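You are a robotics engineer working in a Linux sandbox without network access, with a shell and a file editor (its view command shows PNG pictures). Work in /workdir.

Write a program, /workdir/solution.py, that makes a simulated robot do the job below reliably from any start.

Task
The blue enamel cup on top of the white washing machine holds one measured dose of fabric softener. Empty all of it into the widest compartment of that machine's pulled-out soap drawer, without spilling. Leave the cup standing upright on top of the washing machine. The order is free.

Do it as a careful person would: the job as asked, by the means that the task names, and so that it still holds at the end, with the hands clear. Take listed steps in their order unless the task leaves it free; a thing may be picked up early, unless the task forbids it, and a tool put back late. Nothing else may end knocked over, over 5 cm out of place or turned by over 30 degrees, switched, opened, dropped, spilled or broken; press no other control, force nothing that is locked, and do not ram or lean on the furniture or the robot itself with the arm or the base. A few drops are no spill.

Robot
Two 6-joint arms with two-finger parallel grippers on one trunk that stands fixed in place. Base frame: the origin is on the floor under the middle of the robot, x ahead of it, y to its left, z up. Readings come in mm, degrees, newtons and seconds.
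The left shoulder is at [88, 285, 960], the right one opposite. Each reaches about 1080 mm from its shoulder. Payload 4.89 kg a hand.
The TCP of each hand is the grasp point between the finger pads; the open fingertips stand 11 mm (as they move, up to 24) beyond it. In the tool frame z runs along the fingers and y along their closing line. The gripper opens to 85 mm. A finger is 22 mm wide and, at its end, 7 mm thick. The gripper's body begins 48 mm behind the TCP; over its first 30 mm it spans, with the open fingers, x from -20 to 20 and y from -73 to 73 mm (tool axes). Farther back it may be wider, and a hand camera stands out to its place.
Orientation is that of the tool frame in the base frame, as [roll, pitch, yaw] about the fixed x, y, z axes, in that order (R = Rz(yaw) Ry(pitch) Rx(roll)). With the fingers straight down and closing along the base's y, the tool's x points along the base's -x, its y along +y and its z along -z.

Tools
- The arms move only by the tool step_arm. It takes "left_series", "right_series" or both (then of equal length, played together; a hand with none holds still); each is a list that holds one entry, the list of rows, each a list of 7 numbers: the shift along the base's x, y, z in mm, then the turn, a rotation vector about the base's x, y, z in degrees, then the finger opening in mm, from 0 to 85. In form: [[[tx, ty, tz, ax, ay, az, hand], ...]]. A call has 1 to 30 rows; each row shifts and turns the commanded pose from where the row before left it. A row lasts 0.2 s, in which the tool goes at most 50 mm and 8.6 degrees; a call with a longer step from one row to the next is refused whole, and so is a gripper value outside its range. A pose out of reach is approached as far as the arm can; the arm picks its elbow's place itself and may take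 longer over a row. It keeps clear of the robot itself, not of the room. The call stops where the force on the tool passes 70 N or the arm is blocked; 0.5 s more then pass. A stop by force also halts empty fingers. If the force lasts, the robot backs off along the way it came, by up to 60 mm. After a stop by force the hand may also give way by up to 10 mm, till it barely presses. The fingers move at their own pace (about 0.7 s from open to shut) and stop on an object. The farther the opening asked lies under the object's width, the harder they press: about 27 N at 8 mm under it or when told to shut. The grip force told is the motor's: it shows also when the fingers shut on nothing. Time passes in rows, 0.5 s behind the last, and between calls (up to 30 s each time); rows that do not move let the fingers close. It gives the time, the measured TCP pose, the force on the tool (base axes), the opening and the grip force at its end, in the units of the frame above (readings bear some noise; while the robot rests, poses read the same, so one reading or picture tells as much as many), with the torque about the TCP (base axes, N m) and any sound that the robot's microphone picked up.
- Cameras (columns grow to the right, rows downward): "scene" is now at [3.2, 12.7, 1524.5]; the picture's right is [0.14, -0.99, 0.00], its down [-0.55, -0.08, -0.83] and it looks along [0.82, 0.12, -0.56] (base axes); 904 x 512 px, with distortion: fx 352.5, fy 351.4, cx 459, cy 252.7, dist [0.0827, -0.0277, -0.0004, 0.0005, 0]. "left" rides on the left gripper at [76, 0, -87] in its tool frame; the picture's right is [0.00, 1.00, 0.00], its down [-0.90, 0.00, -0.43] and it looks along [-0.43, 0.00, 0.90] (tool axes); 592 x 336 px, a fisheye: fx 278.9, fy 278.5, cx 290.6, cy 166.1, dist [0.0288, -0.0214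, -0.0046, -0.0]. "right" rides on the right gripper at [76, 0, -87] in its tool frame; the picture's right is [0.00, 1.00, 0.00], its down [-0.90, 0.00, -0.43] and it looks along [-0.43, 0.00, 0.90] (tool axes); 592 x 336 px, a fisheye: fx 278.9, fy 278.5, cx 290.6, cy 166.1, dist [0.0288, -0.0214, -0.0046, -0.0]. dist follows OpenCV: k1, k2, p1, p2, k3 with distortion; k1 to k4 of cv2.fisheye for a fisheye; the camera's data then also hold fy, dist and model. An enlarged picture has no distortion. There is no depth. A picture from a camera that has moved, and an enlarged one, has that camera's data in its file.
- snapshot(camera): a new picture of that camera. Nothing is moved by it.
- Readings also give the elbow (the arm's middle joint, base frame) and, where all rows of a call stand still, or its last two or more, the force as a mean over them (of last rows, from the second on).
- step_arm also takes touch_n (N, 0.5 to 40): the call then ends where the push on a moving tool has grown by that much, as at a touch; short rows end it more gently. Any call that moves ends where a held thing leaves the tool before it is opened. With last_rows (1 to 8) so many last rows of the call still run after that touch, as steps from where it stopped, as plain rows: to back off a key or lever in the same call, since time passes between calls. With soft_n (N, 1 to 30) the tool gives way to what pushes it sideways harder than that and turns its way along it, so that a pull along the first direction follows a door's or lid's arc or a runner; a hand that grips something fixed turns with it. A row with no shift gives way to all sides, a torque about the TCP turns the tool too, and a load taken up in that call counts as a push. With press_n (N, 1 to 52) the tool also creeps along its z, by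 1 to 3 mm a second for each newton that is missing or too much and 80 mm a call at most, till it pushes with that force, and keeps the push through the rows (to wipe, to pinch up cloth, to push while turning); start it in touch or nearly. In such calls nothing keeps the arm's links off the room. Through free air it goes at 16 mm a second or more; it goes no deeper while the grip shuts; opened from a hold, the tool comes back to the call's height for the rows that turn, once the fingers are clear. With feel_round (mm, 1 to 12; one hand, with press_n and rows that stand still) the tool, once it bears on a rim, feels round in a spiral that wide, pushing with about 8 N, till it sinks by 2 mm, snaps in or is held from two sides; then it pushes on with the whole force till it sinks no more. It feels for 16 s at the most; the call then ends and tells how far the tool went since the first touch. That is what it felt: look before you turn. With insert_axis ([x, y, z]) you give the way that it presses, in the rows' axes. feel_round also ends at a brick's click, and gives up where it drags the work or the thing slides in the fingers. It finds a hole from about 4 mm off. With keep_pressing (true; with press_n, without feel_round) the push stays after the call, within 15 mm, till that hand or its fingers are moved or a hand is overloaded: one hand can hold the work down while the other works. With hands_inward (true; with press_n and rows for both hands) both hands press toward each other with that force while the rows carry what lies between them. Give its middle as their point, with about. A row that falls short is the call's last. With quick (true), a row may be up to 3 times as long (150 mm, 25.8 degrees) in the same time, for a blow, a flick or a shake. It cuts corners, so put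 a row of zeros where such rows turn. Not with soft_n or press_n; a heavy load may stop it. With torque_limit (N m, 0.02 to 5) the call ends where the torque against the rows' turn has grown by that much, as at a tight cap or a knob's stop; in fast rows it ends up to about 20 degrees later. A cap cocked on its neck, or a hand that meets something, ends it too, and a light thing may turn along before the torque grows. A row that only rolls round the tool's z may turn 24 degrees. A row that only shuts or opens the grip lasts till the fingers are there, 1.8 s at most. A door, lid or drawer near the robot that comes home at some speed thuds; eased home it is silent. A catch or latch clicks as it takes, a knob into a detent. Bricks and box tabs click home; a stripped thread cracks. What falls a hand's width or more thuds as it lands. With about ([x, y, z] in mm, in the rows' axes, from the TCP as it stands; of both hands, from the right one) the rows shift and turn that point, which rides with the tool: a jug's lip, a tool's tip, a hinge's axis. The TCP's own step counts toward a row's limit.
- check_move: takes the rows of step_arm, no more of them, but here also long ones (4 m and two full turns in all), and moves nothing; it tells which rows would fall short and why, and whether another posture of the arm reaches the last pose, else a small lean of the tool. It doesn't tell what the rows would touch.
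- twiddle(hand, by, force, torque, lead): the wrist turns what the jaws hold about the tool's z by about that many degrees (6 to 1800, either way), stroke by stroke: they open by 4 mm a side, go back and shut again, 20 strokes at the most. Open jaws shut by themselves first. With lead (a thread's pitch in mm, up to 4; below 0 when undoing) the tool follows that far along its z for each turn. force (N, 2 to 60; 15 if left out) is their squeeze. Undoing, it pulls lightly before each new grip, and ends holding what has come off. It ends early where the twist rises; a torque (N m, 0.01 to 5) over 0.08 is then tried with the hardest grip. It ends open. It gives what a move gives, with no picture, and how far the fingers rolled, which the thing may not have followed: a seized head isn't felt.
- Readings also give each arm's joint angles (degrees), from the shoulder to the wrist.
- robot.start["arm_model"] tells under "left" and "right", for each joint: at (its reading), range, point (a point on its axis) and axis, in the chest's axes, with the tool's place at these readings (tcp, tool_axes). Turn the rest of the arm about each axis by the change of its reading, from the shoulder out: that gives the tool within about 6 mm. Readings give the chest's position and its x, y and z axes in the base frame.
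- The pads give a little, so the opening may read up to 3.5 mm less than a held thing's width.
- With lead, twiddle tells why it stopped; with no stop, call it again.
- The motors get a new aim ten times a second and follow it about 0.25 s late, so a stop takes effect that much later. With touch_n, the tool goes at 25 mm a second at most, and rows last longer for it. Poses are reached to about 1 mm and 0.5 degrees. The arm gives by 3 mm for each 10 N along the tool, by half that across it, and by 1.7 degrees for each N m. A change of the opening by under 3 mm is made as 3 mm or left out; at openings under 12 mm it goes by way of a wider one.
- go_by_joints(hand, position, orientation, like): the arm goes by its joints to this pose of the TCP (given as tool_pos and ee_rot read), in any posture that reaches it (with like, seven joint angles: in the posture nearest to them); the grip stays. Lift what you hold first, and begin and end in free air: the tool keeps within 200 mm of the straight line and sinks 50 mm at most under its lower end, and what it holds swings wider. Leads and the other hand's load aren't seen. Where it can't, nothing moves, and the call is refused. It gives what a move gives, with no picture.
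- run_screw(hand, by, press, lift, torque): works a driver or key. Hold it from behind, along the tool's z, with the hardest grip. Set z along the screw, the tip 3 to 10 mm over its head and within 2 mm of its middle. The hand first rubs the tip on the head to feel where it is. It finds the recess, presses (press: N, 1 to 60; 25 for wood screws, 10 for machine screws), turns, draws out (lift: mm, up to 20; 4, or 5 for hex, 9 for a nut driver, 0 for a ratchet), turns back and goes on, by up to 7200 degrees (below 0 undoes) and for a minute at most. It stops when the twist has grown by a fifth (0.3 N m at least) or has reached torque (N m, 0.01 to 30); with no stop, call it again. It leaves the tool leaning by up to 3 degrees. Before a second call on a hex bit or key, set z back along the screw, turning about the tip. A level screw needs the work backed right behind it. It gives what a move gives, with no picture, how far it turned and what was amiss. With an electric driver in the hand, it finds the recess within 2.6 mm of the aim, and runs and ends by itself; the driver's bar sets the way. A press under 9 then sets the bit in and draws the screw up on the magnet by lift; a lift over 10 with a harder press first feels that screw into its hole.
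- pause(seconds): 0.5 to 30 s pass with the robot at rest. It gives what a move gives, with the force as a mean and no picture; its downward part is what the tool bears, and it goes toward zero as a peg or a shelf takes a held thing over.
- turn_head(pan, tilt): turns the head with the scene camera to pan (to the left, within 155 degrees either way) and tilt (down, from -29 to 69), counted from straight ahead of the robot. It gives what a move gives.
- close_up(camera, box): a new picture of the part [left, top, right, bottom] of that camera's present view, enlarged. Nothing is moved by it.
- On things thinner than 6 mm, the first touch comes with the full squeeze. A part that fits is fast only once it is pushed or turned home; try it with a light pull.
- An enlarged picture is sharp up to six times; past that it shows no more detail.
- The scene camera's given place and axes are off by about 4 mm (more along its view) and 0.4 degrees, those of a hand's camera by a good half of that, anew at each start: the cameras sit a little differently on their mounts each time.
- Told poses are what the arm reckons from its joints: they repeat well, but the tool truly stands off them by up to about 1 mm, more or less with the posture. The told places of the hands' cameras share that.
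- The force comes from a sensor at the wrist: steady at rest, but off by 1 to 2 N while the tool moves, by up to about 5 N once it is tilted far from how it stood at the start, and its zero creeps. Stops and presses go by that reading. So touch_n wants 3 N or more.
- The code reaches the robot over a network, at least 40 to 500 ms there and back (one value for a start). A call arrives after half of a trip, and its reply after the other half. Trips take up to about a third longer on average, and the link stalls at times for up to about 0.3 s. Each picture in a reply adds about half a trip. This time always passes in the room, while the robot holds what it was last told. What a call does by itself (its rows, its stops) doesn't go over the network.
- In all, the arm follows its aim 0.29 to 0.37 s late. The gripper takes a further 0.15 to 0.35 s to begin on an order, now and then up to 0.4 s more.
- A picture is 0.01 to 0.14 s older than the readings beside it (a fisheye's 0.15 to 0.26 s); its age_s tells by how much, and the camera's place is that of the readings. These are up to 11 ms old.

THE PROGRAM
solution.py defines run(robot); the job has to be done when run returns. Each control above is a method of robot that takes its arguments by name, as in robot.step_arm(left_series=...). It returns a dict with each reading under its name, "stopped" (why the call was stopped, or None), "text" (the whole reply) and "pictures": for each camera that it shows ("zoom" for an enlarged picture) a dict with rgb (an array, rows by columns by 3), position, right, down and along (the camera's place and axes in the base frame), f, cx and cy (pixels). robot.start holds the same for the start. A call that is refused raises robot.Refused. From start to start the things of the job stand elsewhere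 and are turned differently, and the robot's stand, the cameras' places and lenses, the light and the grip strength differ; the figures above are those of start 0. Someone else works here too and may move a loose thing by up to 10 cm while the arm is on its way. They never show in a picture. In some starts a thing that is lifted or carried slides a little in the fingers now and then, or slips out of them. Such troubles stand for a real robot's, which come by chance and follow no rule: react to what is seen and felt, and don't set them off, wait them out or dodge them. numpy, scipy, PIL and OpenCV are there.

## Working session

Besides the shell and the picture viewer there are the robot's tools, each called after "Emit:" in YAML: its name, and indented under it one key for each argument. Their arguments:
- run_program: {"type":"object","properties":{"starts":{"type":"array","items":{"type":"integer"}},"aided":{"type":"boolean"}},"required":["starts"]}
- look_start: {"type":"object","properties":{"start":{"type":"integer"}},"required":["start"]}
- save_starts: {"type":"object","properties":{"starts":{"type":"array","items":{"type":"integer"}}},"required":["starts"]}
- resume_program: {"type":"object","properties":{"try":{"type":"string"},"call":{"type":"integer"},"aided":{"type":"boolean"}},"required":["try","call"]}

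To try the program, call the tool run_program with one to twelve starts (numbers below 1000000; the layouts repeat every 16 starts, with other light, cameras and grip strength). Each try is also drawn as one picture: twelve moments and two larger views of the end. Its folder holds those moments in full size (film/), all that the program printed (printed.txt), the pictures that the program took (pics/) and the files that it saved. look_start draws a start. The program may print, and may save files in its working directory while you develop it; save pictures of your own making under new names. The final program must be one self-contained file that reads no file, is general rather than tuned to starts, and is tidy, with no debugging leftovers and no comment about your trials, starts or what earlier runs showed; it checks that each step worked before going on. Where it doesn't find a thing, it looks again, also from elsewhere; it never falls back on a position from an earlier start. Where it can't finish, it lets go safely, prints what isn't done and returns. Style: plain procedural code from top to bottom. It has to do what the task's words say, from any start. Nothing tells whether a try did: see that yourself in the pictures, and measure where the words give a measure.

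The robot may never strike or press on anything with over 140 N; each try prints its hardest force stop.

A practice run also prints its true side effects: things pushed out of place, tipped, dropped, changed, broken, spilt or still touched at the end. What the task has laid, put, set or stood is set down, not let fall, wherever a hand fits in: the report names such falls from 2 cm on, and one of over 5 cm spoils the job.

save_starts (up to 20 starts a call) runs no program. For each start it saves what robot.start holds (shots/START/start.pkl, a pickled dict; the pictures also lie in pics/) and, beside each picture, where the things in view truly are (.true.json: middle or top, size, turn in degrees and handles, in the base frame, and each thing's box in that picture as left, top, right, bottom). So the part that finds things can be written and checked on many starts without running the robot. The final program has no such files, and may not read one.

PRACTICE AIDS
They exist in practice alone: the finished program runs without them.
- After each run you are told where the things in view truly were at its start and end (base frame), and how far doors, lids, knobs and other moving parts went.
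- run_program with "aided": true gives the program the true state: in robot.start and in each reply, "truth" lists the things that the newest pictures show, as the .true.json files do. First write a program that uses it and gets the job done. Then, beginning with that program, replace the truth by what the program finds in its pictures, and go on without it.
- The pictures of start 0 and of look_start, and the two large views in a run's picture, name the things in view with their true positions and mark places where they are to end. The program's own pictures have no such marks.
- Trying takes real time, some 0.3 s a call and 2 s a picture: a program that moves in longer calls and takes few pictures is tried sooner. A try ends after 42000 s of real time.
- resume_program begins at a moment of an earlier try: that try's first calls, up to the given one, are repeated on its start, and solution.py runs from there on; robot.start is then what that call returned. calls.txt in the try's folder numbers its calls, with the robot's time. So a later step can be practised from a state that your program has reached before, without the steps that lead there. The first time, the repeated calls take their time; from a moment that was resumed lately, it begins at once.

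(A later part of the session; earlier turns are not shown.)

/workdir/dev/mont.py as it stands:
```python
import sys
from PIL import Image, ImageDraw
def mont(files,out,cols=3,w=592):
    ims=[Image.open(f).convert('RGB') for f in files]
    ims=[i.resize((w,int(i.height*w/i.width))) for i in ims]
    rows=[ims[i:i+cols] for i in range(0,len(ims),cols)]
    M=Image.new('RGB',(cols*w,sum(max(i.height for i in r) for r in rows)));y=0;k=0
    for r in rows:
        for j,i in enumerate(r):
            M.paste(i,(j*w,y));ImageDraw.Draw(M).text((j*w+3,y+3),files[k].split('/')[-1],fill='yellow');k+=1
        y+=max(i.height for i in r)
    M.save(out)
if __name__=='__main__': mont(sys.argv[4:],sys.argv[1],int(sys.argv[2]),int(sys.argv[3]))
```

Emit:
run_program:
  starts: [59,60,61,62,64,65,69,70]

```text
start 59: the program ran to its end; ended at 92 s after 50 calls; force stops 0; side effects: none; picture: runs/014_start59/film.png
truly, at the start (base frame, mm): enamel cup middle [903.0, 296.0, 890.0], turned -37.0 degrees; washing machine soap drawer middle [701.0, 73.0, 770.0], slid to 200.0 (shut 0.0, open 200.0); washing machine top top [1114.0, 223.0, 850.0], turned -45.0 degrees; wool scarf middle [765.0, 554.0, 853.0], its own corners [[542.0, 453.0, 853.0], [652.0, 339.0, 853.0], [982.0, 656.0, 853.0], [872.0, 770.0, 853.0]], 100% lying open; face cloth middle [511.0, 693.0, 853.0], its own corners [[329.0, 679.0, 853.0], [517.0, 516.0, 853.0], [685.0, 705.0, 853.0], [496.0, 868.0, 853.0]], 100% lying open; tumble dryer program dial middle [446.0, 453.0, 776.0], turned to 0.0 degrees (shut 0.0, open 315.0); tumble dryer power button middle [561.0, 349.0, 760.0], slid to -0.0 (shut 0.0, open 2.0); tumble dryer water tank middle [375.0, 641.0, 768.0], slid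 to 0.0 (shut 0.0, open 200.0); tumble dryer start button middle [635.0, 275.0, 760.0], slid to -0.0 (shut 0.0, open 2.0); wool wash bottle middle [715.0, 777.0, 1470.0], turned -41.0 degrees; stain soak bottle middle [878.0, 615.0, 1460.0], turned -46.0 degrees
truly, at the end (base frame, mm): enamel cup middle [902.0, 296.0, 890.0], turned -40.0 degrees; washing machine soap drawer middle [701.0, 73.0, 770.0], slid to 200.0 (shut 0.0, open 200.0); washing machine top top [1114.0, 223.0, 850.0], turned -45.0 degrees; hand towel middle [670.0, -632.0, 1094.0], its own corners [[763.0, -525.0, 977.0], [565.0, -711.0, 981.0], [580.0, -732.0, 978.0], [778.0, -547.0, 982.0]], 15% lying open; face cloth middle [511.0, 693.0, 853.0], its own corners [[329.0, 679.0, 853.0], [517.0, 516.0, 853.0], [685.0, 705.0, 853.0], [496.0, 868.0, 853.0]], 100% lying open; tumble dryer program dial middle [446.0, 453.0, 776.0], turned to 0.0 degrees (shut 0.0, open 315.0)
truly, parts that move: washing machine soap drawer slides from 0 (shut) to 200 (open) mm: 200 at the start, 200 to 200 on the way, 200 at the end; tumble dryer program dial turns from 0 (shut) to 315 (open) degrees: 0 at the start, 0 to 0 on the way, 0 at the end; tumble dryer power button slides from 0 (shut) to 2 (open) mm: -0 at the start, -0 to -0 on the way, -0 at the end; tumble dryer water tank slides from 0 (shut) to 200 (open) mm: 0 at the start, 0 to 0 on the way, 0 at the end; tumble dryer start button slides from 0 (shut) to 2 (open) mm: -0 at the start, -0 to -0 on the way, -0 at the end; washing machine program dial turns from 0 (shut) to 315 (open) degrees: 0 at the start, 0 to 0 on the way, 0 at the end; washer isolator switch turns from -8 (shut) to 8 (open) degrees: 8 at the start, 8 to 8 on the way, 8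 at the end; clothes peg arm turns from 0 (shut) to 18 (open) degrees: -0 at the start, -0 to -0 on the way, -0 at the end
Done: the softener is in the widest compartment and the cup stands on the machine.

start 60: the program ran to its end; ended at 131 s after 81 calls; force stops 0; side effects: none; picture: runs/014_start60/film.png
truly, at the start (base frame, mm): enamel cup middle [1025.0, 91.0, 890.0], turned 97.0 degrees; washing machine soap drawer middle [701.0, 2.0, 770.0], slid to 200.0 (shut 0.0, open 200.0); washing machine top top [1114.0, 152.0, 850.0], turned -45.0 degrees; wool scarf middle [765.0, 483.0, 853.0], its own corners [[542.0, 382.0, 853.0], [652.0, 268.0, 853.0], [982.0, 585.0, 853.0], [872.0, 699.0, 853.0]], 100% lying open; tumble dryer power button middle [561.0, 278.0, 760.0], slid to -0.0 (shut 0.0, open 2.0); tumble dryer start button middle [635.0, 204.0, 760.0], slid to -0.0 (shut 0.0, open 2.0); tumble dryer program dial middle [446.0, 382.0, 776.0], turned to 0.0 degrees (shut 0.0, open 315.0); face cloth middle [511.0, 622.0, 853.0], its own corners [[329.0, 608.0, 853.0], [517.0, 445.0, 853.0], [685.0, 634.0, 853.0], [496.0, 797.0, 853.0]], 100% lying open
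truly, at the end (base frame, mm): enamel cup middle [1008.0, 91.0, 890.0], turned 95.0 degrees; washing machine soap drawer middle [701.0, 2.0, 770.0], slid to 200.0 (shut 0.0, open 200.0); face cloth middle [511.0, 622.0, 853.0], its own corners [[329.0, 608.0, 853.0], [517.0, 445.0, 853.0], [685.0, 634.0, 853.0], [496.0, 797.0, 853.0]], 100% lying open; tumble dryer program dial middle [446.0, 382.0, 776.0], turned to 0.0 degrees (shut 0.0, open 315.0); tumble dryer water tank middle [375.0, 570.0, 768.0], slid to 0.0 (shut 0.0, open 200.0); hand towel middle [670.0, -702.0, 1094.0], its own corners [[763.0, -595.0, 977.0], [565.0, -782.0, 981.0], [580.0, -803.0, 978.0], [778.0, -617.0, 982.0]], 15% lying open
truly, parts that move: washing machine soap drawer slides from 0 (shut) to 200 (open) mm: 200 at the start, 200 to 200 on the way, 200 at the end; tumble dryer power button slides from 0 (shut) to 2 (open) mm: -0 at the start, -0 to -0 on the way, -0 at the end; tumble dryer start button slides from 0 (shut) to 2 (open) mm: -0 at the start, -0 to -0 on the way, -0 at the end; tumble dryer program dial turns from 0 (shut) to 315 (open) degrees: 0 at the start, 0 to 0 on the way, 0 at the end; tumble dryer water tank slides from 0 (shut) to 200 (open) mm: 0 at the start, 0 to 0 on the way, 0 at the end; washing machine program dial turns from 0 (shut) to 315 (open) degrees: 0 at the start, 0 to 0 on the way, 0 at the end; washing machine power button slides from 0 (shut) to 2 (open) mm: -0 at the start, -0 to -0 on the way, -0 at the end; washing machine tap turns from 0 (shut) to 90 (open) degrees: 0 at the start, 0 to 0 on the way, 0 at the end
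Done: the softener is in the widest compartment and the cup stands on the machine.

start 61: the program ran to its end; ended at 106 s after 50 calls; force stops 0; side effects: none; picture: runs/014_start61/film.png
truly, at the start (base frame, mm): enamel cup middle [992.0, -8.0, 890.0], turned 26.0 degrees; washing machine soap drawer middle [701.0, 2.0, 770.0], slid to 200.0 (shut 0.0, open 200.0); washing machine top top [1114.0, 152.0, 850.0], turned -45.0 degrees
truly, at the end (base frame, mm): enamel cup middle [991.0, -8.0, 890.0], turned 25.0 degrees; washing machine soap drawer middle [701.0, 2.0, 770.0], slid to 200.0 (shut 0.0, open 200.0); washing machine top top [1114.0, 152.0, 850.0], turned -45.0 degrees; face cloth middle [511.0, 622.0, 853.0], its own corners [[329.0, 608.0, 853.0], [517.0, 445.0, 853.0], [685.0, 634.0, 853.0], [496.0, 797.0, 853.0]], 100% lying open; tumble dryer program dial middle [446.0, 382.0, 776.0], turned to 0.0 degrees (shut 0.0, open 315.0); tumble dryer water tank middle [375.0, 570.0, 768.0], slid to 0.0 (shut 0.0, open 200.0); hand towel middle [670.0, -702.0, 1094.0], its own corners [[763.0, -595.0, 977.0], [565.0, -782.0, 981.0], [580.0, -803.0, 978.0], [778.0, -617.0, 982.0]], 15% lying open
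truly, parts that move: washing machine soap drawer slides from 0 (shut) to 200 (open) mm: 200 at the start, 200 to 200 on the way, 200 at the end; tumble dryer program dial turns from 0 (shut) to 315 (open) degrees: 0 at the start, 0 to 0 on the way, 0 at the end; tumble dryer water tank slides from 0 (shut) to 200 (open) mm: 0 at the start, 0 to 0 on the way, 0 at the end; washing machine program dial turns from 0 (shut) to 315 (open) degrees: 0 at the start, 0 to 0 on the way, 0 at the end; tumble dryer start button slides from 0 (shut) to 2 (open) mm: -0 at the start, -0 to -0 on the way, -0 at the end; tumble dryer power button slides from 0 (shut) to 2 (open) mm: -0 at the start, -0 to -0 on the way, -0 at the end; washing machine power button slides from 0 (shut) to 2 (open) mm: -0 at the start, -0 to -0 on the way, -0 at the end; washing machine start button slides from 0 (shut) to 2 (open) mm: -0 at the start, -0 to -0 on the way, -0 at the end
Done: the softener is in the widest compartment and the cup stands on the machine.

start 62: the program ran to its end; ended at 98 s after 50 calls; force stops 0; side effects: none; picture: runs/014_start62/film.png
truly, at the start (base frame, mm): enamel cup middle [1050.0, 276.0, 890.0], turned -6.0 degrees; washing machine soap drawer middle [701.0, 2.0, 770.0], slid to 200.0 (shut 0.0, open 200.0); washing machine top top [1114.0, 152.0, 850.0], turned -45.0 degrees; face cloth middle [511.0, 622.0, 853.0], its own corners [[329.0, 608.0, 853.0], [517.0, 445.0, 853.0], [685.0, 634.0, 853.0], [496.0, 797.0, 853.0]], 100% lying open; wool scarf middle [765.0, 483.0, 853.0], its own corners [[542.0, 382.0, 853.0], [652.0, 268.0, 853.0], [982.0, 585.0, 853.0], [872.0, 699.0, 853.0]], 100% lying open; tumble dryer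 program dial middle [446.0, 382.0, 776.0], turned to 0.0 degrees (shut 0.0, open 315.0); tumble dryer power button middle [561.0, 278.0, 760.0], slid to -0.0 (shut 0.0, open 2.0); tumble dryer water tank middle [375.0, 570.0, 768.0], slid to 0.0 (shut 0.0, open 200.0); dryer isolator switch middle [874.0, 804.0, 1092.0], turned to 8.0 degrees (shut -8.0, open 8.0)
truly, at the end (base frame, mm): enamel cup middle [1050.0, 276.0, 890.0], turned -7.0 degrees; washing machine soap drawer middle [701.0, 2.0, 770.0], slid to 200.0 (shut 0.0, open 200.0); washing machine top top [1114.0, 152.0, 850.0], turned -45.0 degrees; face cloth middle [511.0, 622.0, 853.0], its own corners [[329.0, 608.0, 853.0], [517.0, 445.0, 853.0], [685.0, 634.0, 853.0], [496.0, 797.0, 853.0]], 100% lying open; tumble dryer program dial middle [446.0, 382.0, 776.0], turned to 0.0 degrees (shut 0.0, open 315.0); tumble dryer water tank middle [375.0, 570.0, 768.0], slid to 0.0 (shut 0.0, open 200.0); hand towel middle [670.0, -702.0, 1094.0], its own corners [[763.0, -595.0, 977.0], [565.0, -782.0, 981.0], [580.0, -803.0, 978.0], [778.0, -617.0, 982.0]], 15% lying open
truly, parts that move: washing machine soap drawer slides from 0 (shut) to 200 (open) mm: 200 at the start, 200 to 200 on the way, 200 at the end; tumble dryer program dial turns from 0 (shut) to 315 (open) degrees: 0 at the start, 0 to 0 on the way, 0 at the end; tumble dryer power button slides from 0 (shut) to 2 (open) mm: -0 at the start, -0 to -0 on the way, -0 at the end; tumble dryer water tank slides from 0 (shut) to 200 (open) mm: 0 at the start, 0 to 0 on the way, 0 at the end; dryer isolator switch turns from -8 (shut) to 8 (open) degrees: 8 at the start, 8 to 8 on the way, 8 at the end; washing machine program dial turns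 from 0 (shut) to 315 (open) degrees: 0 at the start, 0 to 0 on the way, 0 at the end; tumble dryer start button slides from 0 (shut) to 2 (open) mm: -0 at the start, -0 to -0 on the way, -0 at the end; washing machine power button slides from 0 (shut) to 2 (open) mm: -0 at the start, -0 to -0 on the way, -0 at the end
Done: the softener is in the widest compartment and the cup stands on the machine.

start 64: the program ran to its end; ended at 98 s after 50 calls; force stops 0; side effects: none; picture: runs/014_start64/film.png
truly, at the start (base frame, mm): enamel cup middle [1050.0, 299.0, 890.0], turned -125.0 degrees; washing machine soap drawer middle [737.0, -33.0, 770.0], slid to 200.0 (shut 0.0, open 200.0); washing machine top top [1149.0, 117.0, 850.0], turned -45.0 degrees; tumble dryer program dial middle [481.0, 347.0, 776.0], turned to 0.0 degrees (shut 0.0, open 315.0); face cloth middle [546.0, 587.0, 853.0], its own corners [[364.0, 573.0, 853.0], [553.0, 409.0, 853.0], [720.0, 598.0, 853.0], [532.0, 762.0, 853.0]], 100% lying open; tumble dryer power button middle [597.0, 243.0, 760.0], slid to -0.0 (shut 0.0, open 2.0); wool scarf middle [801.0, 448.0, 853.0], its own corners [[577.0, 347.0, 853.0], [687.0, 233.0, 853.0], [1017.0, 550.0, 853.0], [908.0, 664.0, 853.0]], 100% lying open; tumble dryer water tank middle [410.0, 535.0, 768.0], slid to 0.0 (shut 0.0, open 200.0); tumble dryer start button middle [671.0, 169.0, 760.0], slid to -0.0 (shut 0.0, open 2.0)
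truly, at the end (base frame, mm): enamel cup middle [1051.0, 300.0, 890.0], turned -125.0 degrees; washing machine soap drawer middle [737.0, -33.0, 770.0], slid to 200.0 (shut 0.0, open 200.0); washing machine top top [1149.0, 117.0, 850.0], turned -45.0 degrees; face cloth middle [546.0, 587.0, 853.0], its own corners [[364.0, 573.0, 853.0], [553.0, 409.0, 853.0], [720.0, 598.0, 853.0], [532.0, 762.0, 853.0]], 100% lying open; tumble dryer water tank middle [410.0, 535.0, 768.0], slid to 0.0 (shut 0.0, open 200.0)
truly, parts that move: washing machine soap drawer slides from 0 (shut) to 200 (open) mm: 200 at the start, 200 to 200 on the way, 200 at the end; tumble dryer program dial turns from 0 (shut) to 315 (open) degrees: 0 at the start, 0 to 0 on the way, 0 at the end; tumble dryer power button slides from 0 (shut) to 2 (open) mm: -0 at the start, -0 to -0 on the way, -0 at the end; tumble dryer water tank slides from 0 (shut) to 200 (open) mm: 0 at the start, 0 to 0 on the way, 0 at the end; tumble dryer start button slides from 0 (shut) to 2 (open) mm: -0 at the start, -0 to -0 on the way, -0 at the end; washing machine program dial turns from 0 (shut) to 315 (open) degrees: 0 at the start, 0 to 0 on the way, 0 at the end; washing machine power button slides from 0 (shut) to 2 (open) mm: -0 at the start, -0 to -0 on the way, -0 at the end; washer isolator switch turns from -8 (shut) to 8 (open) degrees: 8 at the start, 8 to 8 on the way, 8 at the end
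Done: the softener is in the widest compartment and the cup stands on the machine.

start 65: the program ran to its end; ended at 114 s after 54 calls; force stops 0; side effects: none; picture: runs/014_start65/film.png
truly, at the start (base frame, mm): enamel cup middle [968.0, 217.0, 890.0], turned -167.0 degrees; washing machine soap drawer middle [701.0, 2.0, 770.0], slid to 200.0 (shut 0.0, open 200.0); washing machine top top [1114.0, 152.0, 850.0], turned -45.0 degrees; tumble dryer program dial middle [446.0, 382.0, 776.0], turned to 0.0 degrees (shut 0.0, open 315.0); tumble dryer power button middle [561.0, 278.0, 760.0], slid to -0.0 (shut 0.0, open 2.0); tumble dryer start button middle [635.0, 204.0, 760.0], slid to -0.0 (shut 0.0, open 2.0); face cloth middle [511.0, 622.0, 853.0], its own corners [[329.0, 608.0, 853.0], [517.0, 445.0, 853.0], [685.0, 634.0, 853.0], [496.0, 797.0, 853.0]], 100% lying open
truly, at the end (base frame, mm): enamel cup middle [986.0, 215.0, 890.0], turned -157.0 degrees; washing machine soap drawer middle [701.0, 2.0, 770.0], slid to 200.0 (shut 0.0, open 200.0); washing machine top top [1114.0, 152.0, 850.0], turned -45.0 degrees; face cloth middle [511.0, 622.0, 853.0], its own corners [[329.0, 608.0, 853.0], [517.0, 445.0, 853.0], [685.0, 634.0, 853.0], [496.0, 797.0, 853.0]], 100% lying open; tumble dryer program dial middle [446.0, 382.0, 776.0], turned to 0.0 degrees (shut 0.0, open 315.0); tumble dryer water tank middle [375.0, 570.0, 768.0], slid to 0.0 (shut 0.0, open 200.0); hand towel middle [670.0, -702.0, 1094.0], its own corners [[763.0, -595.0, 977.0], [565.0, -782.0, 981.0], [580.0, -803.0, 978.0], [778.0, -617.0, 982.0]], 15% lying open
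truly, parts that move: washing machine soap drawer slides from 0 (shut) to 200 (open) mm: 200 at the start, 200 to 200 on the way, 200 at the end; tumble dryer program dial turns from 0 (shut) to 315 (open) degrees: 0 at the start, 0 to 0 on the way, 0 at the end; tumble dryer power button slides from 0 (shut) to 2 (open) mm: -0 at the start, -0 to -0 on the way, -0 at the end; tumble dryer start button slides from 0 (shut) to 2 (open) mm: -0 at the start, -0 to -0 on the way, -0 at the end; tumble dryer water tank slides from 0 (shut) to 200 (open) mm: 0 at the start, 0 to 0 on the way, 0 at the end; washing machine program dial turns from 0 (shut) to 315 (open) degrees: 0 at the start, 0 to 0 on the way, 0 at the end; washer isolator switch turns from -8 (shut) to 8 (open) degrees: 8 at the start, 8 to 8 on the way, 8 at the end; spray bottle trigger turns from 0 (shut) to 20 (open) degrees: -0 at the start, -0 to -0 on the way, -0 at the end
Done: the softener is in the widest compartment and the cup stands on the machine.

start 69: the program ran to its end; ended at 98 s after 55 calls; force stops 0; side effects: none; picture: runs/014_start69/film.png
truly, at the start (base frame, mm): enamel cup middle [821.0, 215.0, 890.0], turned -22.0 degrees; washing machine soap drawer middle [666.0, 37.0, 770.0], slid to 200.0 (shut 0.0, open 200.0); washing machine top top [1078.0, 187.0, 850.0], turned -45.0 degrees; tumble dryer power button middle [526.0, 314.0, 760.0], slid to -0.0 (shut 0.0, open 2.0); wool scarf middle [730.0, 518.0, 853.0], its own corners [[507.0, 418.0, 853.0], [617.0, 304.0, 853.0], [947.0, 620.0, 853.0], [837.0, 735.0, 853.0]], 100% lying open; tumble dryer program dial middle [411.0, 418.0, 776.0], turned to 0.0 degrees (shut 0.0, open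 315.0); tumble dryer start button middle [600.0, 239.0, 760.0], slid to -0.0 (shut 0.0, open 2.0)
truly, at the end (base frame, mm): enamel cup middle [822.0, 218.0, 890.0], turned -13.0 degrees; washing machine soap drawer middle [666.0, 37.0, 770.0], slid to 200.0 (shut 0.0, open 200.0); washing machine top top [1078.0, 187.0, 850.0], turned -45.0 degrees; face cloth middle [476.0, 658.0, 853.0], its own corners [[293.0, 644.0, 853.0], [482.0, 480.0, 853.0], [649.0, 669.0, 853.0], [461.0, 833.0, 853.0]], 100% lying open; hand towel middle [635.0, -667.0, 1094.0], its own corners [[728.0, -560.0, 977.0], [530.0, -747.0, 981.0], [545.0, -768.0, 978.0], [743.0, -582.0, 982.0]], 15% lying open; tumble dryer program dial middle [411.0, 418.0, 776.0], turned to 0.0 degrees (shut 0.0, open 315.0)
truly, parts that move: washing machine soap drawer slides from 0 (shut) to 200 (open) mm: 200 at the start, 200 to 200 on the way, 200 at the end; tumble dryer power button slides from 0 (shut) to 2 (open) mm: -0 at the start, -0 to -0 on the way, -0 at the end; tumble dryer program dial turns from 0 (shut) to 315 (open) degrees: 0 at the start, 0 to 0 on the way, 0 at the end; tumble dryer start button slides from 0 (shut) to 2 (open) mm: -0 at the start, -0 to -0 on the way, -0 at the end; washing machine program dial turns from 0 (shut) to 315 (open) degrees: 0 at the start, 0 to 0 on the way, 0 at the end; washing machine power button slides from 0 (shut) to 2 (open) mm: -0 at the start, -0 to -0 on the way, -0 at the end; clothes peg arm turns from 0 (shut) to 18 (open) degrees: -0 at the start, -0 to -0 on the way, -0 at the end; washer isolator switch turns from -8 (shut) to 8 (open) degrees: 8 at the start, 8 to 8 on the way, 8 at the end
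Done: the softener is in the widest compartment and the cup stands on the machine.

start 70: the program ran to its end; ended at 88 s after 50 calls; force stops 0; side effects: none; picture: runs/014_start70/film.png
truly, at the start (base frame, mm): enamel cup middle [995.0, 174.0, 890.0], turned -55.0 degrees; washing machine soap drawer middle [701.0, 2.0, 770.0], slid to 200.0 (shut 0.0, open 200.0); washing machine top top [1114.0, 152.0, 850.0], turned -45.0 degrees; wool scarf middle [765.0, 483.0, 853.0], its own corners [[542.0, 382.0, 853.0], [652.0, 268.0, 853.0], [982.0, 585.0, 853.0], [872.0, 699.0, 853.0]], 100% lying open; tumble dryer program dial middle [446.0, 382.0, 776.0], turned to 0.0 degrees (shut 0.0, open 315.0); tumble dryer power button middle [561.0, 278.0, 760.0], slid to -0.0 (shut 0.0, open 2.0); face cloth middle [511.0, 622.0, 853.0], its own corners [[329.0, 608.0, 853.0], [517.0, 445.0, 853.0], [685.0, 634.0, 853.0], [496.0, 797.0, 853.0]], 100% lying open
truly, at the end (base frame, mm): enamel cup middle [993.0, 173.0, 890.0], turned -63.0 degrees; washing machine soap drawer middle [701.0, 2.0, 770.0], slid to 200.0 (shut 0.0, open 200.0); washing machine top top [1114.0, 152.0, 850.0], turned -45.0 degrees; face cloth middle [511.0, 622.0, 853.0], its own corners [[329.0, 608.0, 853.0], [517.0, 445.0, 853.0], [685.0, 634.0, 853.0], [496.0, 797.0, 853.0]], 100% lying open; tumble dryer program dial middle [446.0, 382.0, 776.0], turned to 0.0 degrees (shut 0.0, open 315.0); tumble dryer water tank middle [375.0, 570.0, 768.0], slid to 0.0 (shut 0.0, open 200.0); hand towel middle [670.0, -702.0, 1094.0], its own corners [[763.0, -595.0, 977.0], [565.0, -782.0, 981.0], [580.0, -803.0, 978.0], [778.0, -617.0, 982.0]], 15% lying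 open
truly, parts that move: washing machine soap drawer slides from 0 (shut) to 200 (open) mm: 200 at the start, 200 to 200 on the way, 200 at the end; tumble dryer program dial turns from 0 (shut) to 315 (open) degrees: 0 at the start, 0 to 0 on the way, 0 at the end; tumble dryer power button slides from 0 (shut) to 2 (open) mm: -0 at the start, -0 to -0 on the way, -0 at the end; tumble dryer water tank slides from 0 (shut) to 200 (open) mm: 0 at the start, 0 to 0 on the way, 0 at the end; washing machine program dial turns from 0 (shut) to 315 (open) degrees: 0 at the start, 0 to 0 on the way, 0 at the end; tumble dryer start button slides from 0 (shut) to 2 (open) mm: -0 at the start, -0 to -0 on the way, -0 at the end; washing machine power button slides from 0 (shut) to 2 (open) mm: -0 at the start, -0 to -0 on the way, -0 at the end; washer isolator switch turns from -8 (shut) to 8 (open) degrees: 8 at the start, 8 to 8 on the way, 8 at the end
Done: the softener is in the widest compartment and the cup stands on the machine.
```

```bash
cd /workdir; for s in 60 65 69 70; do echo == $s; cut -c1-210 runs/014_start$s/log.txt; done
```

```text
== 60
FULL_TILT 120.0 DRIP 1.5
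         machine [789.3  88.1] -42.0 score 0.43
         machine [783.7  86.7] -45.5 score 0.77
         roughness 3.2
  12.5 measure_drawer [-86.   0.] {'left': array([ 1.2,  0.9, -1.8]), 'right': array([0., 0., 0.])}
         standing [1036.    72.7] share 0.77
  19.7 find_cup [1036.    72.7] 93 746 bottle [1215.7  167.8  850. ]
  19.7 choose_plan left appr -145 [-160.  -20.    0.   16.]
         standing [1026.9   76.9] share 0.65
  28.4 approach_cup True [1215.7  167.8  850. ]
         standing [1026.6   73.1] share 0.84
         standing [1025.5   72.7] share 0.83
  36.5 check_hold True open 80.8 37.9 grip [-1.3  1.  62.8 41.9] share 0.76 tilt 1 foot [1025.6   71.1  850.6]
  36.5 take_cup True
  38.2 check_hold True open 80.0 38.0 grip [-0.4  0.9 63.1 42.8] share 0.77 tilt 1 foot [1025.5   73.2  869.2]
  42.4 check_hold False open 80.0 37.3 grip [-4.1  1.  81.3 44.7] share 0.79 tilt 2 foot [705.4  52.9 853.1]
  46.5 check_hold False open 80.0 37.8 grip [-5.7  0.5 82.2 46.9] share 0.81 tilt 2 foot [1027.9   69.4  868.9]
  46.5 pour_out False
  48.1 check_hold False open 80.0 38.1 grip [-5.3  0.3 81.6 47.3] share 0.78 tilt 0 foot [1026.2   72.1  856.8]
  50.1 move left FALSE stopped in row 5 (left hand): the force on the tool changed by as much as was asked; the commanded pose now lies on the row's line, as far along as the tool got [-0.5  0.1 -8.3] [0.4 0.3 
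  50.1 check_hold False open 80.0 38.3 grip [-5.2  0.2 81.8 46.7] share 0.75 tilt 0 foot [1026.1   73.   852.1]
  50.1 put_down [0.1, 0.1, 0.0]
         standing [1035.8   72.5] share 0.82
  60.3 find_cup [1035.8   72.5] 99 733 bottle [1215.7  167.8  850. ]
  60.3 choose_plan left appr -155 [-170.  -20.    0.   16.]
         standing [1027.    71.8] share 0.78
  70.2 approach_cup True [1215.7  167.8  850. ]
         standing [1026.5   72.7] share 0.73
  77.3 check_hold True open 80.4 37.9 grip [-1.8  0.9 63.4 42. ] share 0.71 tilt 0 foot [1027.7   71.6  850.2]
  77.3 take_cup True
  79.1 check_hold True open 80.4 38.0 grip [-1.7  0.2 63.4 41.8] share 0.77 tilt 1 foot [1026.4   72.8  869.3]
  83.2 check_hold True open 79.2 37.6 grip [ 7.3  1.3 64.8 52.4] share 0.72 tilt 11 foot [707.7  55.7 868. ]
  86.8 check_hold True open 79.2 37.9 grip [10.   0.6 63.7 54.7] share 0.69 tilt 40 foot [750.9  74.3 881.5]
  95.6 check_hold True open 79.2 37.1 grip [ 9.3  0.8 64.3 54. ] share 0.67 tilt 121 foot [720.4  61.1 915.5]
 103.9 check_hold True open 79.2 38.0 grip [11.2 -0.2 61.5 58.3] share 0.64 tilt 4 foot [710.1  53.7 872.6]
 108.0 move left FALSE None [51.6  1.4 -0.3] [ 0.9  0.2 13.1] [-0.5, 0.1, -0.1] ['left hand out of reach, approached as far as the arm can: row 13 (row 13: joint 3 at its end (1 is at the shoulder); short by 8.
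 108.0 check_hold True open 79.2 38.1 grip [ 6.9  0.5 64.4 56.2] share 0.72 tilt 2 foot [976.4  69.  867.6]
 108.0 pour_out True
 109.8 move left FALSE None [39.6  2.8 -7.4] [-0.7 -1.1  9.6] [-0.4, -0.1, -0.4] ['left hand out of reach, approached as far as the arm can: row 3 (row 3: joint 3 at its end (1 is at the shoulder); short by 9.0
 109.8 check_hold True open 79.2 37.6 grip [ 6.1  0.8 65.1 55.6] share 0.74 tilt 2 foot [986.5  71.1 863.9]
 111.5 move left FALSE None [34.2  3.4 -4.9] [-0.6 -0.8  8.1] [0.0, 0.1, -0.6] ['left hand out of reach, approached as far as the arm can: row 2 (row 2: joint 3 at its end (1 is at the shoulder); short by 8.0 m
 111.5 check_hold True open 79.2 37.6 grip [ 4.7  1.  65.5 54.9] share 0.74 tilt 2 foot [992.1  70.  861.7]
 113.0 move left FALSE None [29.   3.4 -3.8] [-1.2 -0.7  6.4] [-0.1, -0.1, -0.5] ['left hand out of reach, approached as far as the arm can: row 2 (row 2: joint 3 at its end (1 is at the shoulder); short by 8.0
 113.0 check_hold True open 79.2 37.6 grip [ 5.4  0.4 65.  55.2] share 0.73 tilt 1 foot [997.6  71.6 861.4]
 115.4 move left FALSE None [ 22.5   0.5 -12.6] [-0.4 -0.3  4.4] [0.1, 0.0, -0.2] ['left hand out of reach, approached as far as the arm can: row 6 (row 6: joint 3 at its end (1 is at the shoulder); short by 4.
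 115.4 check_hold True open 79.2 38.1 grip [ 5.4  0.1 65.5 55.4] share 0.76 tilt 0 foot [1004.5   72.9  856.1]
 117.3 move left FALSE None [18.3  0.  -8.5] [-0.3  0.4  3.4] [0.1, -0.3, -0.4] ['left hand out of reach, approached as far as the arm can: row 4 (row 4: joint 3 at its end (1 is at the shoulder); short by 4.0 
 117.3 check_hold True open 79.2 37.9 grip [ 4.8  0.3 67.2 52.8] share 0.69 tilt 3 foot [1007.4   75.1  851.1]
 117.3 put_down [0.1, -0.3, -0.4]
         roughness 33.1
 126.0 softener_arrived True
== 65
FULL_TILT 120.0 DRIP 6.0
         machine [786.6  88.8] -45.0 score 0.55
         machine [785.2  85.9] -45.0 score 0.80
         roughness 3.4
  13.6 measure_drawer [-86.  -2.] {'left': array([-1.9,  0.3,  5.5]), 'right': array([0., 0., 0.])}
         standing [989.8 219. ] share 0.94
  22.1 find_cup [989.8 219. ] -168 10 bottle [1106.9  174.3  850. ]
  22.1 choose_plan left appr 165 [150. -20.   0.  16.]
         standing [988.  220.3] share 0.90
  34.6 approach_cup True [1106.9  174.3  850. ]
         standing [986.4 220.3] share 0.83
  43.2 check_hold True open 81.4 34.6 grip [ 0.4  0.3 62.1 41.8] share 0.64 tilt 1 foot [986.3 220.4 851.1]
  43.2 take_cup True
  45.6 check_hold True open 81.4 34.9 grip [-0.4  0.3 62.4 41.4] share 0.65 tilt 1 foot [986.6 219.7 868.6]
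  52.0 check_hold True open 79.6 35.2 grip [-0.4 -0.2 63.3 43.4] share 0.71 tilt 2 foot [711.6  55.3 870.8]
  56.0 check_hold True open 79.6 34.5 grip [-0.1 -0.9 63.4 42.8] share 0.77 tilt 43 foot [752.7  74.2 880.5]
  65.4 check_hold True open 79.6 34.6 grip [-0.7 -1.  64.  42.7] share 0.69 tilt 120 foot [721.6  59.4 915.7]
  79.1 check_hold True open 79.2 35.1 grip [ 9.1 -0.6 52.3 61.6] share 0.54 tilt 19 foot [706.9  51.1 881.4]
  85.5 check_hold True open 79.2 34.5 grip [ 8.8  0.7 52.8 61.8] share 0.48 tilt 1 foot [986.6 216.9 869.9]
  85.5 pour_out True
  87.7 move left FALSE None [ 0.4  1.3 -7.3] [0.5 0.7 0.2] [-0.3, -3.0, 11.0] []
  87.7 check_hold True open 79.2 34.5 grip [ 9.4  1.1 51.7 62.4] share 0.44 tilt 2 foot [986.6 219.2 865.2]
  89.9 check_hold True open 79.2 35.0 grip [ 6.7  0.4 46.4 71. ] share 0.49 tilt 8 foot [996.2 221.3 862.3]
  92.4 move left FALSE None [-0.9 -1.8 -4.6] [-0.   0.7 -0.2] [-1.5, 3.0, 18.2] []
  92.4 check_hold True open 79.2 34.6 grip [ 3.   0.5 54.5 83.6] share 0.50 tilt 13 foot [1003.6  221.   854.3]
  94.6 move left FALSE stopped in row 3 (left hand): the force on the tool changed by as much as was asked; the commanded pose now lies on the row's line, as far along as the tool got [-4.1 -0.9 -8.7] [ 0.8 11.
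  94.6 check_hold True open 79.2 34.9 grip [ 1.2  0.2 58.2 88.1] share 0.47 tilt 16 foot [1008.   220.8  850.8]
  94.6 put_down [0.1, -0.9, 2.5]
         roughness 33.8
 104.0 softener_arrived True
== 69
FULL_TILT 120.0 DRIP 1.5
         machine [748.6 116.8] -45.0 score 0.45
         machine [750.8 123.1] -45.5 score 0.81
         roughness 2.6
  12.4 measure_drawer [-86.   0.] {'left': array([-0.1,  0.3, -0.1]), 'right': array([0., 0., 0.])}
         standing [799.9 212.8] share 0.45
         standing [793.8 213.1] share 0.62
  22.0 find_cup [793.8 213.1] -21 254 bottle [1168.8  211.4  850. ]
  22.0 choose_plan right appr 35 [ 65. -20. -45.  16.]
         standing [804.5 221.7] share 1.00
  30.5 approach_cup True [1186.5  214.8  850. ]
         standing [802.8 221.9] share 1.00
  37.8 check_hold True open 81.2 25.2 grip [-0.8  0.5 63.  41.7] share 0.77 tilt 1 foot [802.8 222.6 850.4]
  37.8 take_cup True
  39.8 check_hold True open 81.2 24.8 grip [-1.   0.4 63.3 41.6] share 0.79 tilt 0 foot [803.5 221.9 869.7]
  45.1 check_hold True open 81.2 24.8 grip [-1.3  0.1 63.9 40.9] share 0.69 tilt 1 foot [679.2  62.4 868.7]
  48.8 check_hold True open 80.8 24.9 grip [-2.6  0.1 64.3 41.1] share 0.78 tilt 41 foot [717.3 110.8 878.6]
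  57.7 check_hold True open 79.9 25.3 grip [-3.7 -0.2 64.6 41.7] share 0.79 tilt 120 foot [687.3  98.8 914.2]
  66.0 check_hold True open 79.2 25.3 grip [-5.8 -1.6 64.  50.6] share 0.66 tilt 9 foot [673.   72.6 872.3]
  71.3 check_hold True open 79.2 24.6 grip [-4.1 -0.5 62.3 51.6] share 0.79 tilt 2 foot [800.1 222.7 871.8]
  71.3 pour_out True
  73.3 check_hold True open 79.2 25.0 grip [-4.2 -0.1 62.3 51.5] share 0.75 tilt 0 foot [803.1 222.  857.3]
  75.7 move right FALSE stopped in row 5 (right hand): the force on the tool changed by as much as was asked; the commanded pose now lies on the row's line, as far along as the tool got [-0.6 -0.2 -8.9] [ 0.2 -
  75.7 check_hold True open 79.2 24.7 grip [-5.4 -0.1 63.1 50.6] share 0.73 tilt 1 foot [803.5 222.2 852. ]
  75.7 put_down [1.2, -0.4, -1.3]
         roughness 26.1
  89.8 softener_arrived True
== 70
FULL_TILT 120.0 DRIP 1.5
         machine [779.1  80.7] -42.0 score 0.49
         machine [784.8  87.7] -45.5 score 0.79
         roughness 2.3
  12.2 measure_drawer [-86.   0.] {'left': array([-0.6, -1. ,  3.6]), 'right': array([0., 0., 0.])}
         standing [976.3 181.4] share 0.85
  19.3 find_cup [976.3 181.4] -54 542 bottle [1113.5   74.2  850. ]
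  19.3 choose_plan left appr 45 [ 45. -20.   0.  30.]
         standing [985.9 190.6] share 0.99
  26.8 approach_cup True [1113.5   74.2  850. ]
         standing [984.4 190.9] share 0.98
  34.0 check_hold True open 80.5 29.6 grip [-0.4 -0.2 64.6 40.6] share 0.85 tilt 1 foot [984.3 191.8 849.4]
  34.0 take_cup True
  35.7 check_hold True open 80.5 29.6 grip [-0.5 -0.1 64.6 40.4] share 0.88 tilt 0 foot [984.5 190.9 869.6]
  42.1 check_hold True open 80.5 30.1 grip [ 1.2 -0.7 63.9 42. ] share 0.76 tilt 2 foot [710.7  57.5 870.1]
  45.5 check_hold True open 80.1 29.7 grip [ 0.5 -0.7 64.8 42. ] share 0.75 tilt 42 foot [752.9  75.9 884.2]
  54.1 check_hold True open 80.1 29.8 grip [ 0.6 -0.9 64.7 41.9] share 0.76 tilt 120 foot [720.5  62.7 929.3]
  62.3 check_hold True open 80.1 29.4 grip [ 0.7 -0.4 64.7 43. ] share 0.77 tilt 2 foot [711.5  56.8 869.8]
  68.5 check_hold False open 80.1 29.8 grip [14.1 -0.4 83.8 43.2] share 0.85 tilt 1 foot [972.7 194.4 850.7]
  68.5 pour_out True
  70.3 check_hold False open 80.1 29.7 grip [14.8 -0.4 83.1 43.7] share 0.84 tilt 1 foot [985.2 190.8 857.1]
  72.6 move left FALSE stopped in row 6 (left hand): the force on the tool changed by as much as was asked; the commanded pose now lies on the row's line, as far along as the tool got [ 0.1 -0.  -7.3] [-0.1  0.
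  72.6 check_hold False open 80.1 29.7 grip [14.2 -0.2 83.8 43.4] share 0.90 tilt 0 foot [984.7 190.7 850.6]
  72.6 put_down [-2.4, 1.9, 1.3]
         roughness 24.6
  79.7 softener_arrived True
```

```bash
cd /workdir; for s in 59 61 62 64; do echo == $s; grep -E "FULL|choose|FALSE|check_move|rough|tilt 1[0-9][0-9]" runs/014_start$s/log.txt | cut -c1-150; done; cat > dev/ends.py <<'E'
import sys,glob
from PIL import Image,ImageDraw
run=sys.argv[1];n=int(sys.argv[2])
ds=sorted(glob.glob(f'/workdir/runs/{run}_start*'),key=lambda d:int(d.split('start')[1]))
w=400
cols=4
rows=(len(ds)+cols-1)//cols
W=Image.new('RGB',(w*cols,w*n*rows))
for i,d in enumerate(ds):
    z=sorted(glob.glob(d+'/pics/*_zoom.png'))[-n:]
    for k,f in enumerate(z):
        im=Image.open(f).convert('RGB')
        if im.width==im.height: im=im.crop((60,40,540,520))
        im=im.resize((w,w),Image.LANCZOS);ImageDraw.Draw(im).text((4,4),d.split('_')[-1],fill='yellow')
        W.paste(im,(w*(i%cols),w*(n*(i//cols)+k)))
W.save('/workdir/pics/m.png')
E
python dev/ends.py 014 2
```

```text
== 59
FULL_TILT 120.0 DRIP 6.0
         roughness 4.5
  19.1 choose_plan left appr 35 [65. 20.  0.  6.]
  53.3 check_hold True open 81.2 35.2 grip [ 1.1 -0.2 64.9 41.5] share 0.67 tilt 121 foot [695.9 156.5 905.1]
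  76.6 move left FALSE stopped in row 6 (left hand): the force on the tool changed by as much as was asked; the commanded pose now lies on the row's l
         roughness 41.6
== 61
FULL_TILT 120.0 DRIP 6.0
         roughness 2.2
  22.5 choose_plan left appr -35 [-65. -20.   0.  16.]
  62.0 check_hold True open 81.2 39.9 grip [-1.6 -0.4 63.4 40.8] share 0.79 tilt 121 foot [720.8  59.  917.2]
  86.5 move left FALSE stopped in row 7 (left hand): the force on the tool changed by as much as was asked; the commanded pose now lies on the row's l
         roughness 27.6
== 62
FULL_TILT 120.0 DRIP 1.5
         roughness 3.9
  21.6 choose_plan left appr -35 [-65. -20.   0.  16.]
  59.4 check_hold True open 80.8 37.0 grip [-1.8  1.  64.9 40.3] share 0.84 tilt 122 foot [720.1  59.7 916.3]
  78.7 move left FALSE stopped in row 7 (left hand): the force on the tool changed by as much as was asked; the commanded pose now lies on the row's l
         roughness 42.8
== 64
FULL_TILT 120.0 DRIP 1.5
         roughness 1.8
  20.5 choose_plan left appr 155 [140. -20.   0.  16.]
  60.8 check_hold True open 79.2 36.9 grip [ 0.1 -0.4 63.7 42.5] share 0.73 tilt 119 foot [755.8  24.  916.2]
  80.8 move left FALSE stopped in row 7 (left hand): the force on the tool changed by as much as was asked; the commanded pose now lies on the row's l
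         roughness 32.0
```

View /workdir/pics/m.png

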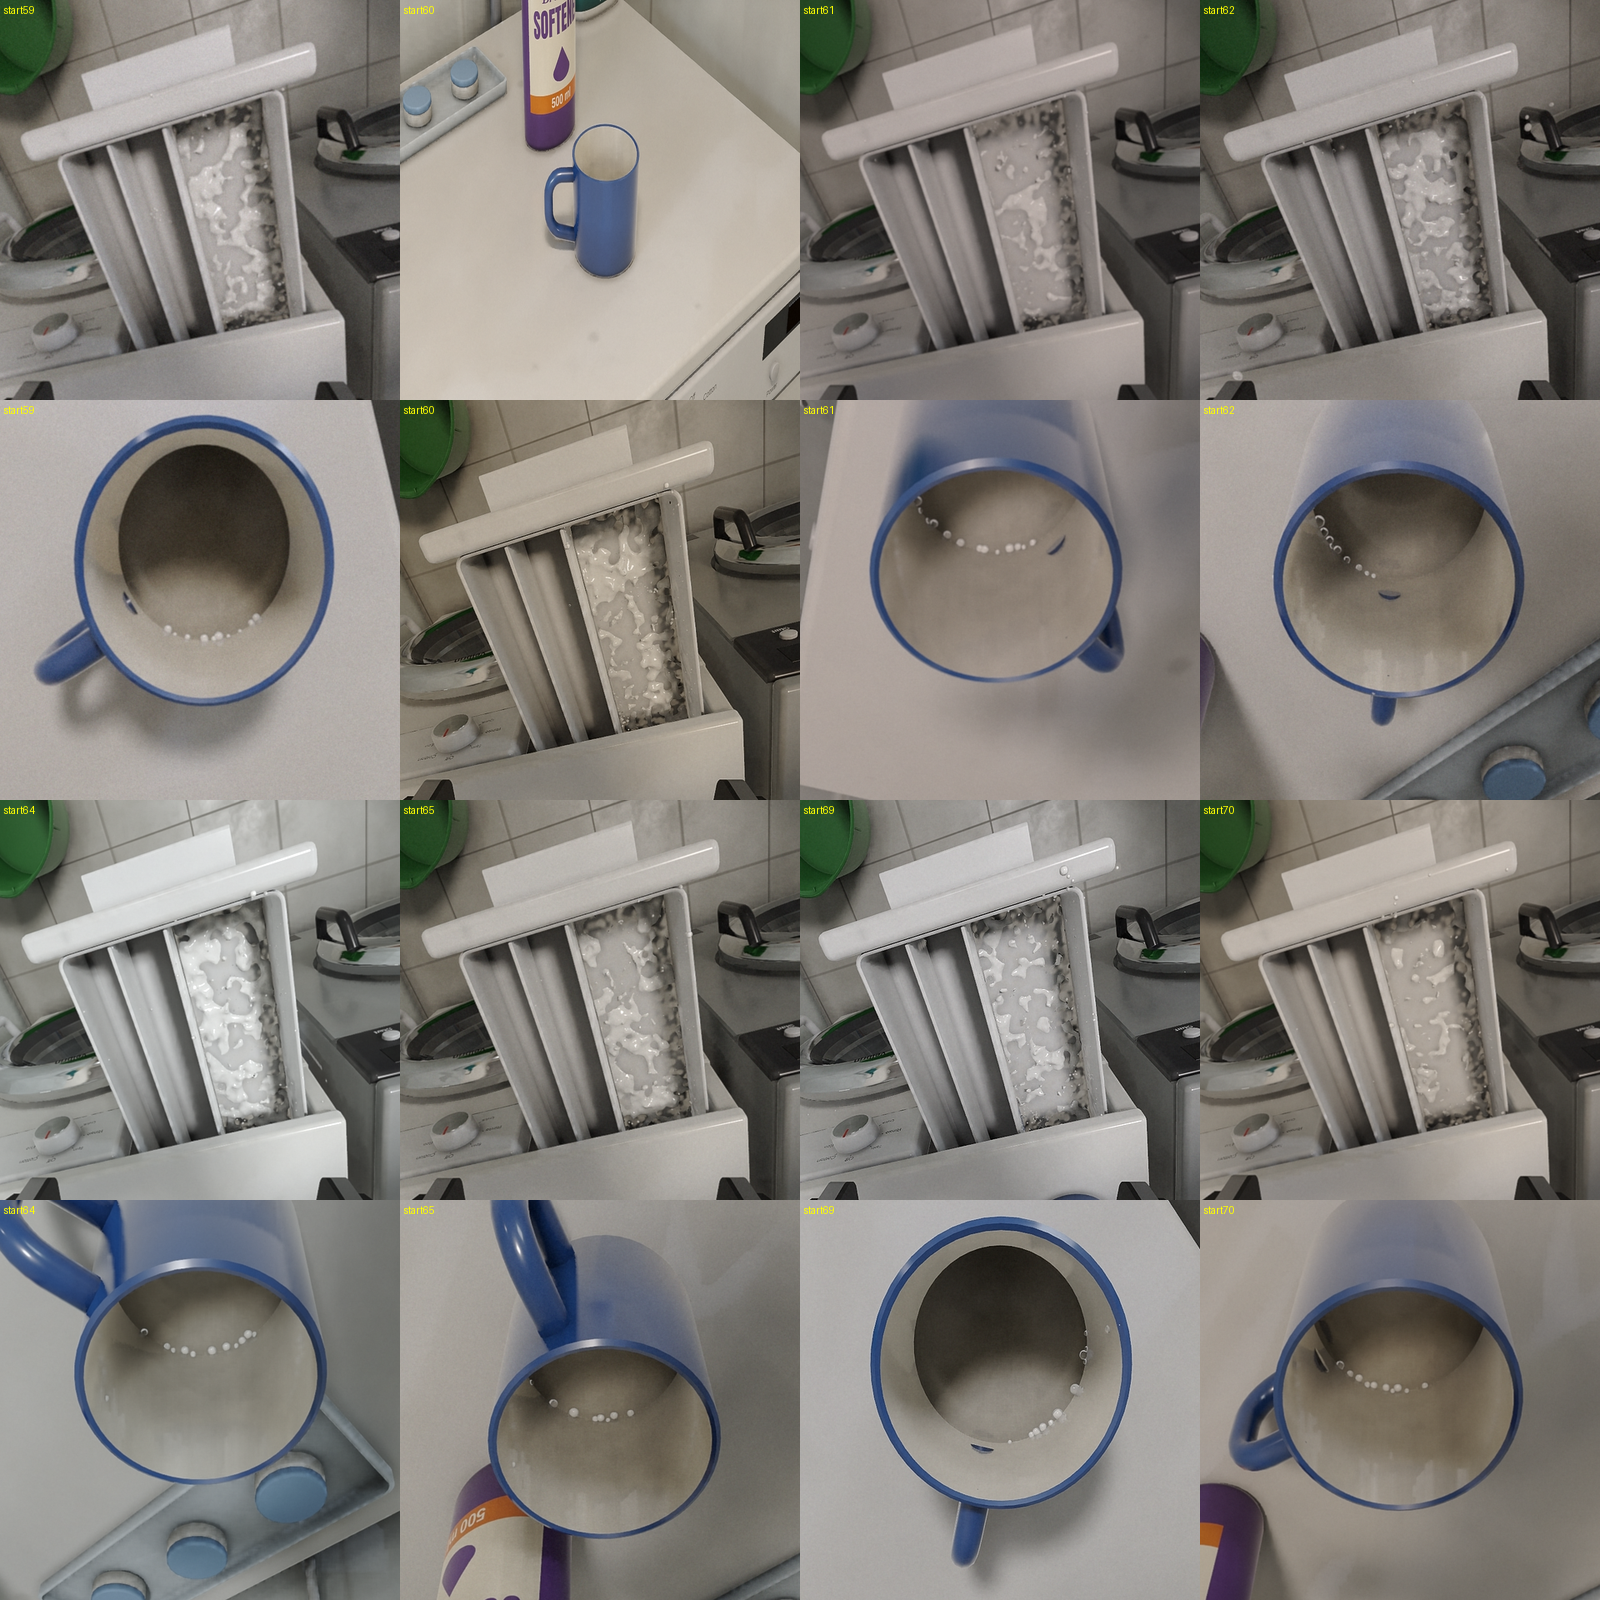

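```bash
cd /workdir; ls runs/014_start65/pics | grep left.png | tr '\n' ' '; cat > dev/held_view.py <<'E'
import sys,glob
from mont import mont
d=sys.argv[1];fs=sorted(glob.glob(d+'/pics/*_'+sys.argv[2]+'.png'))[int(sys.argv[3]):int(sys.argv[4])]
mont(fs,'/workdir/pics/m.png',3,592)
E
cd dev; python held_view.py ../runs/014_start65 left 5 17
```

```text
000_left.png 009_left.png 020_left.png 023_left.png 025_left.png 028_left.png 030_left.png 033_left.png 035_left.png 039_left.png 044_left.png 047_left.png 049_left.png 051_left.png 054_left.png 056_left.png 060_left.png 062_left.png 066_left.png 
```

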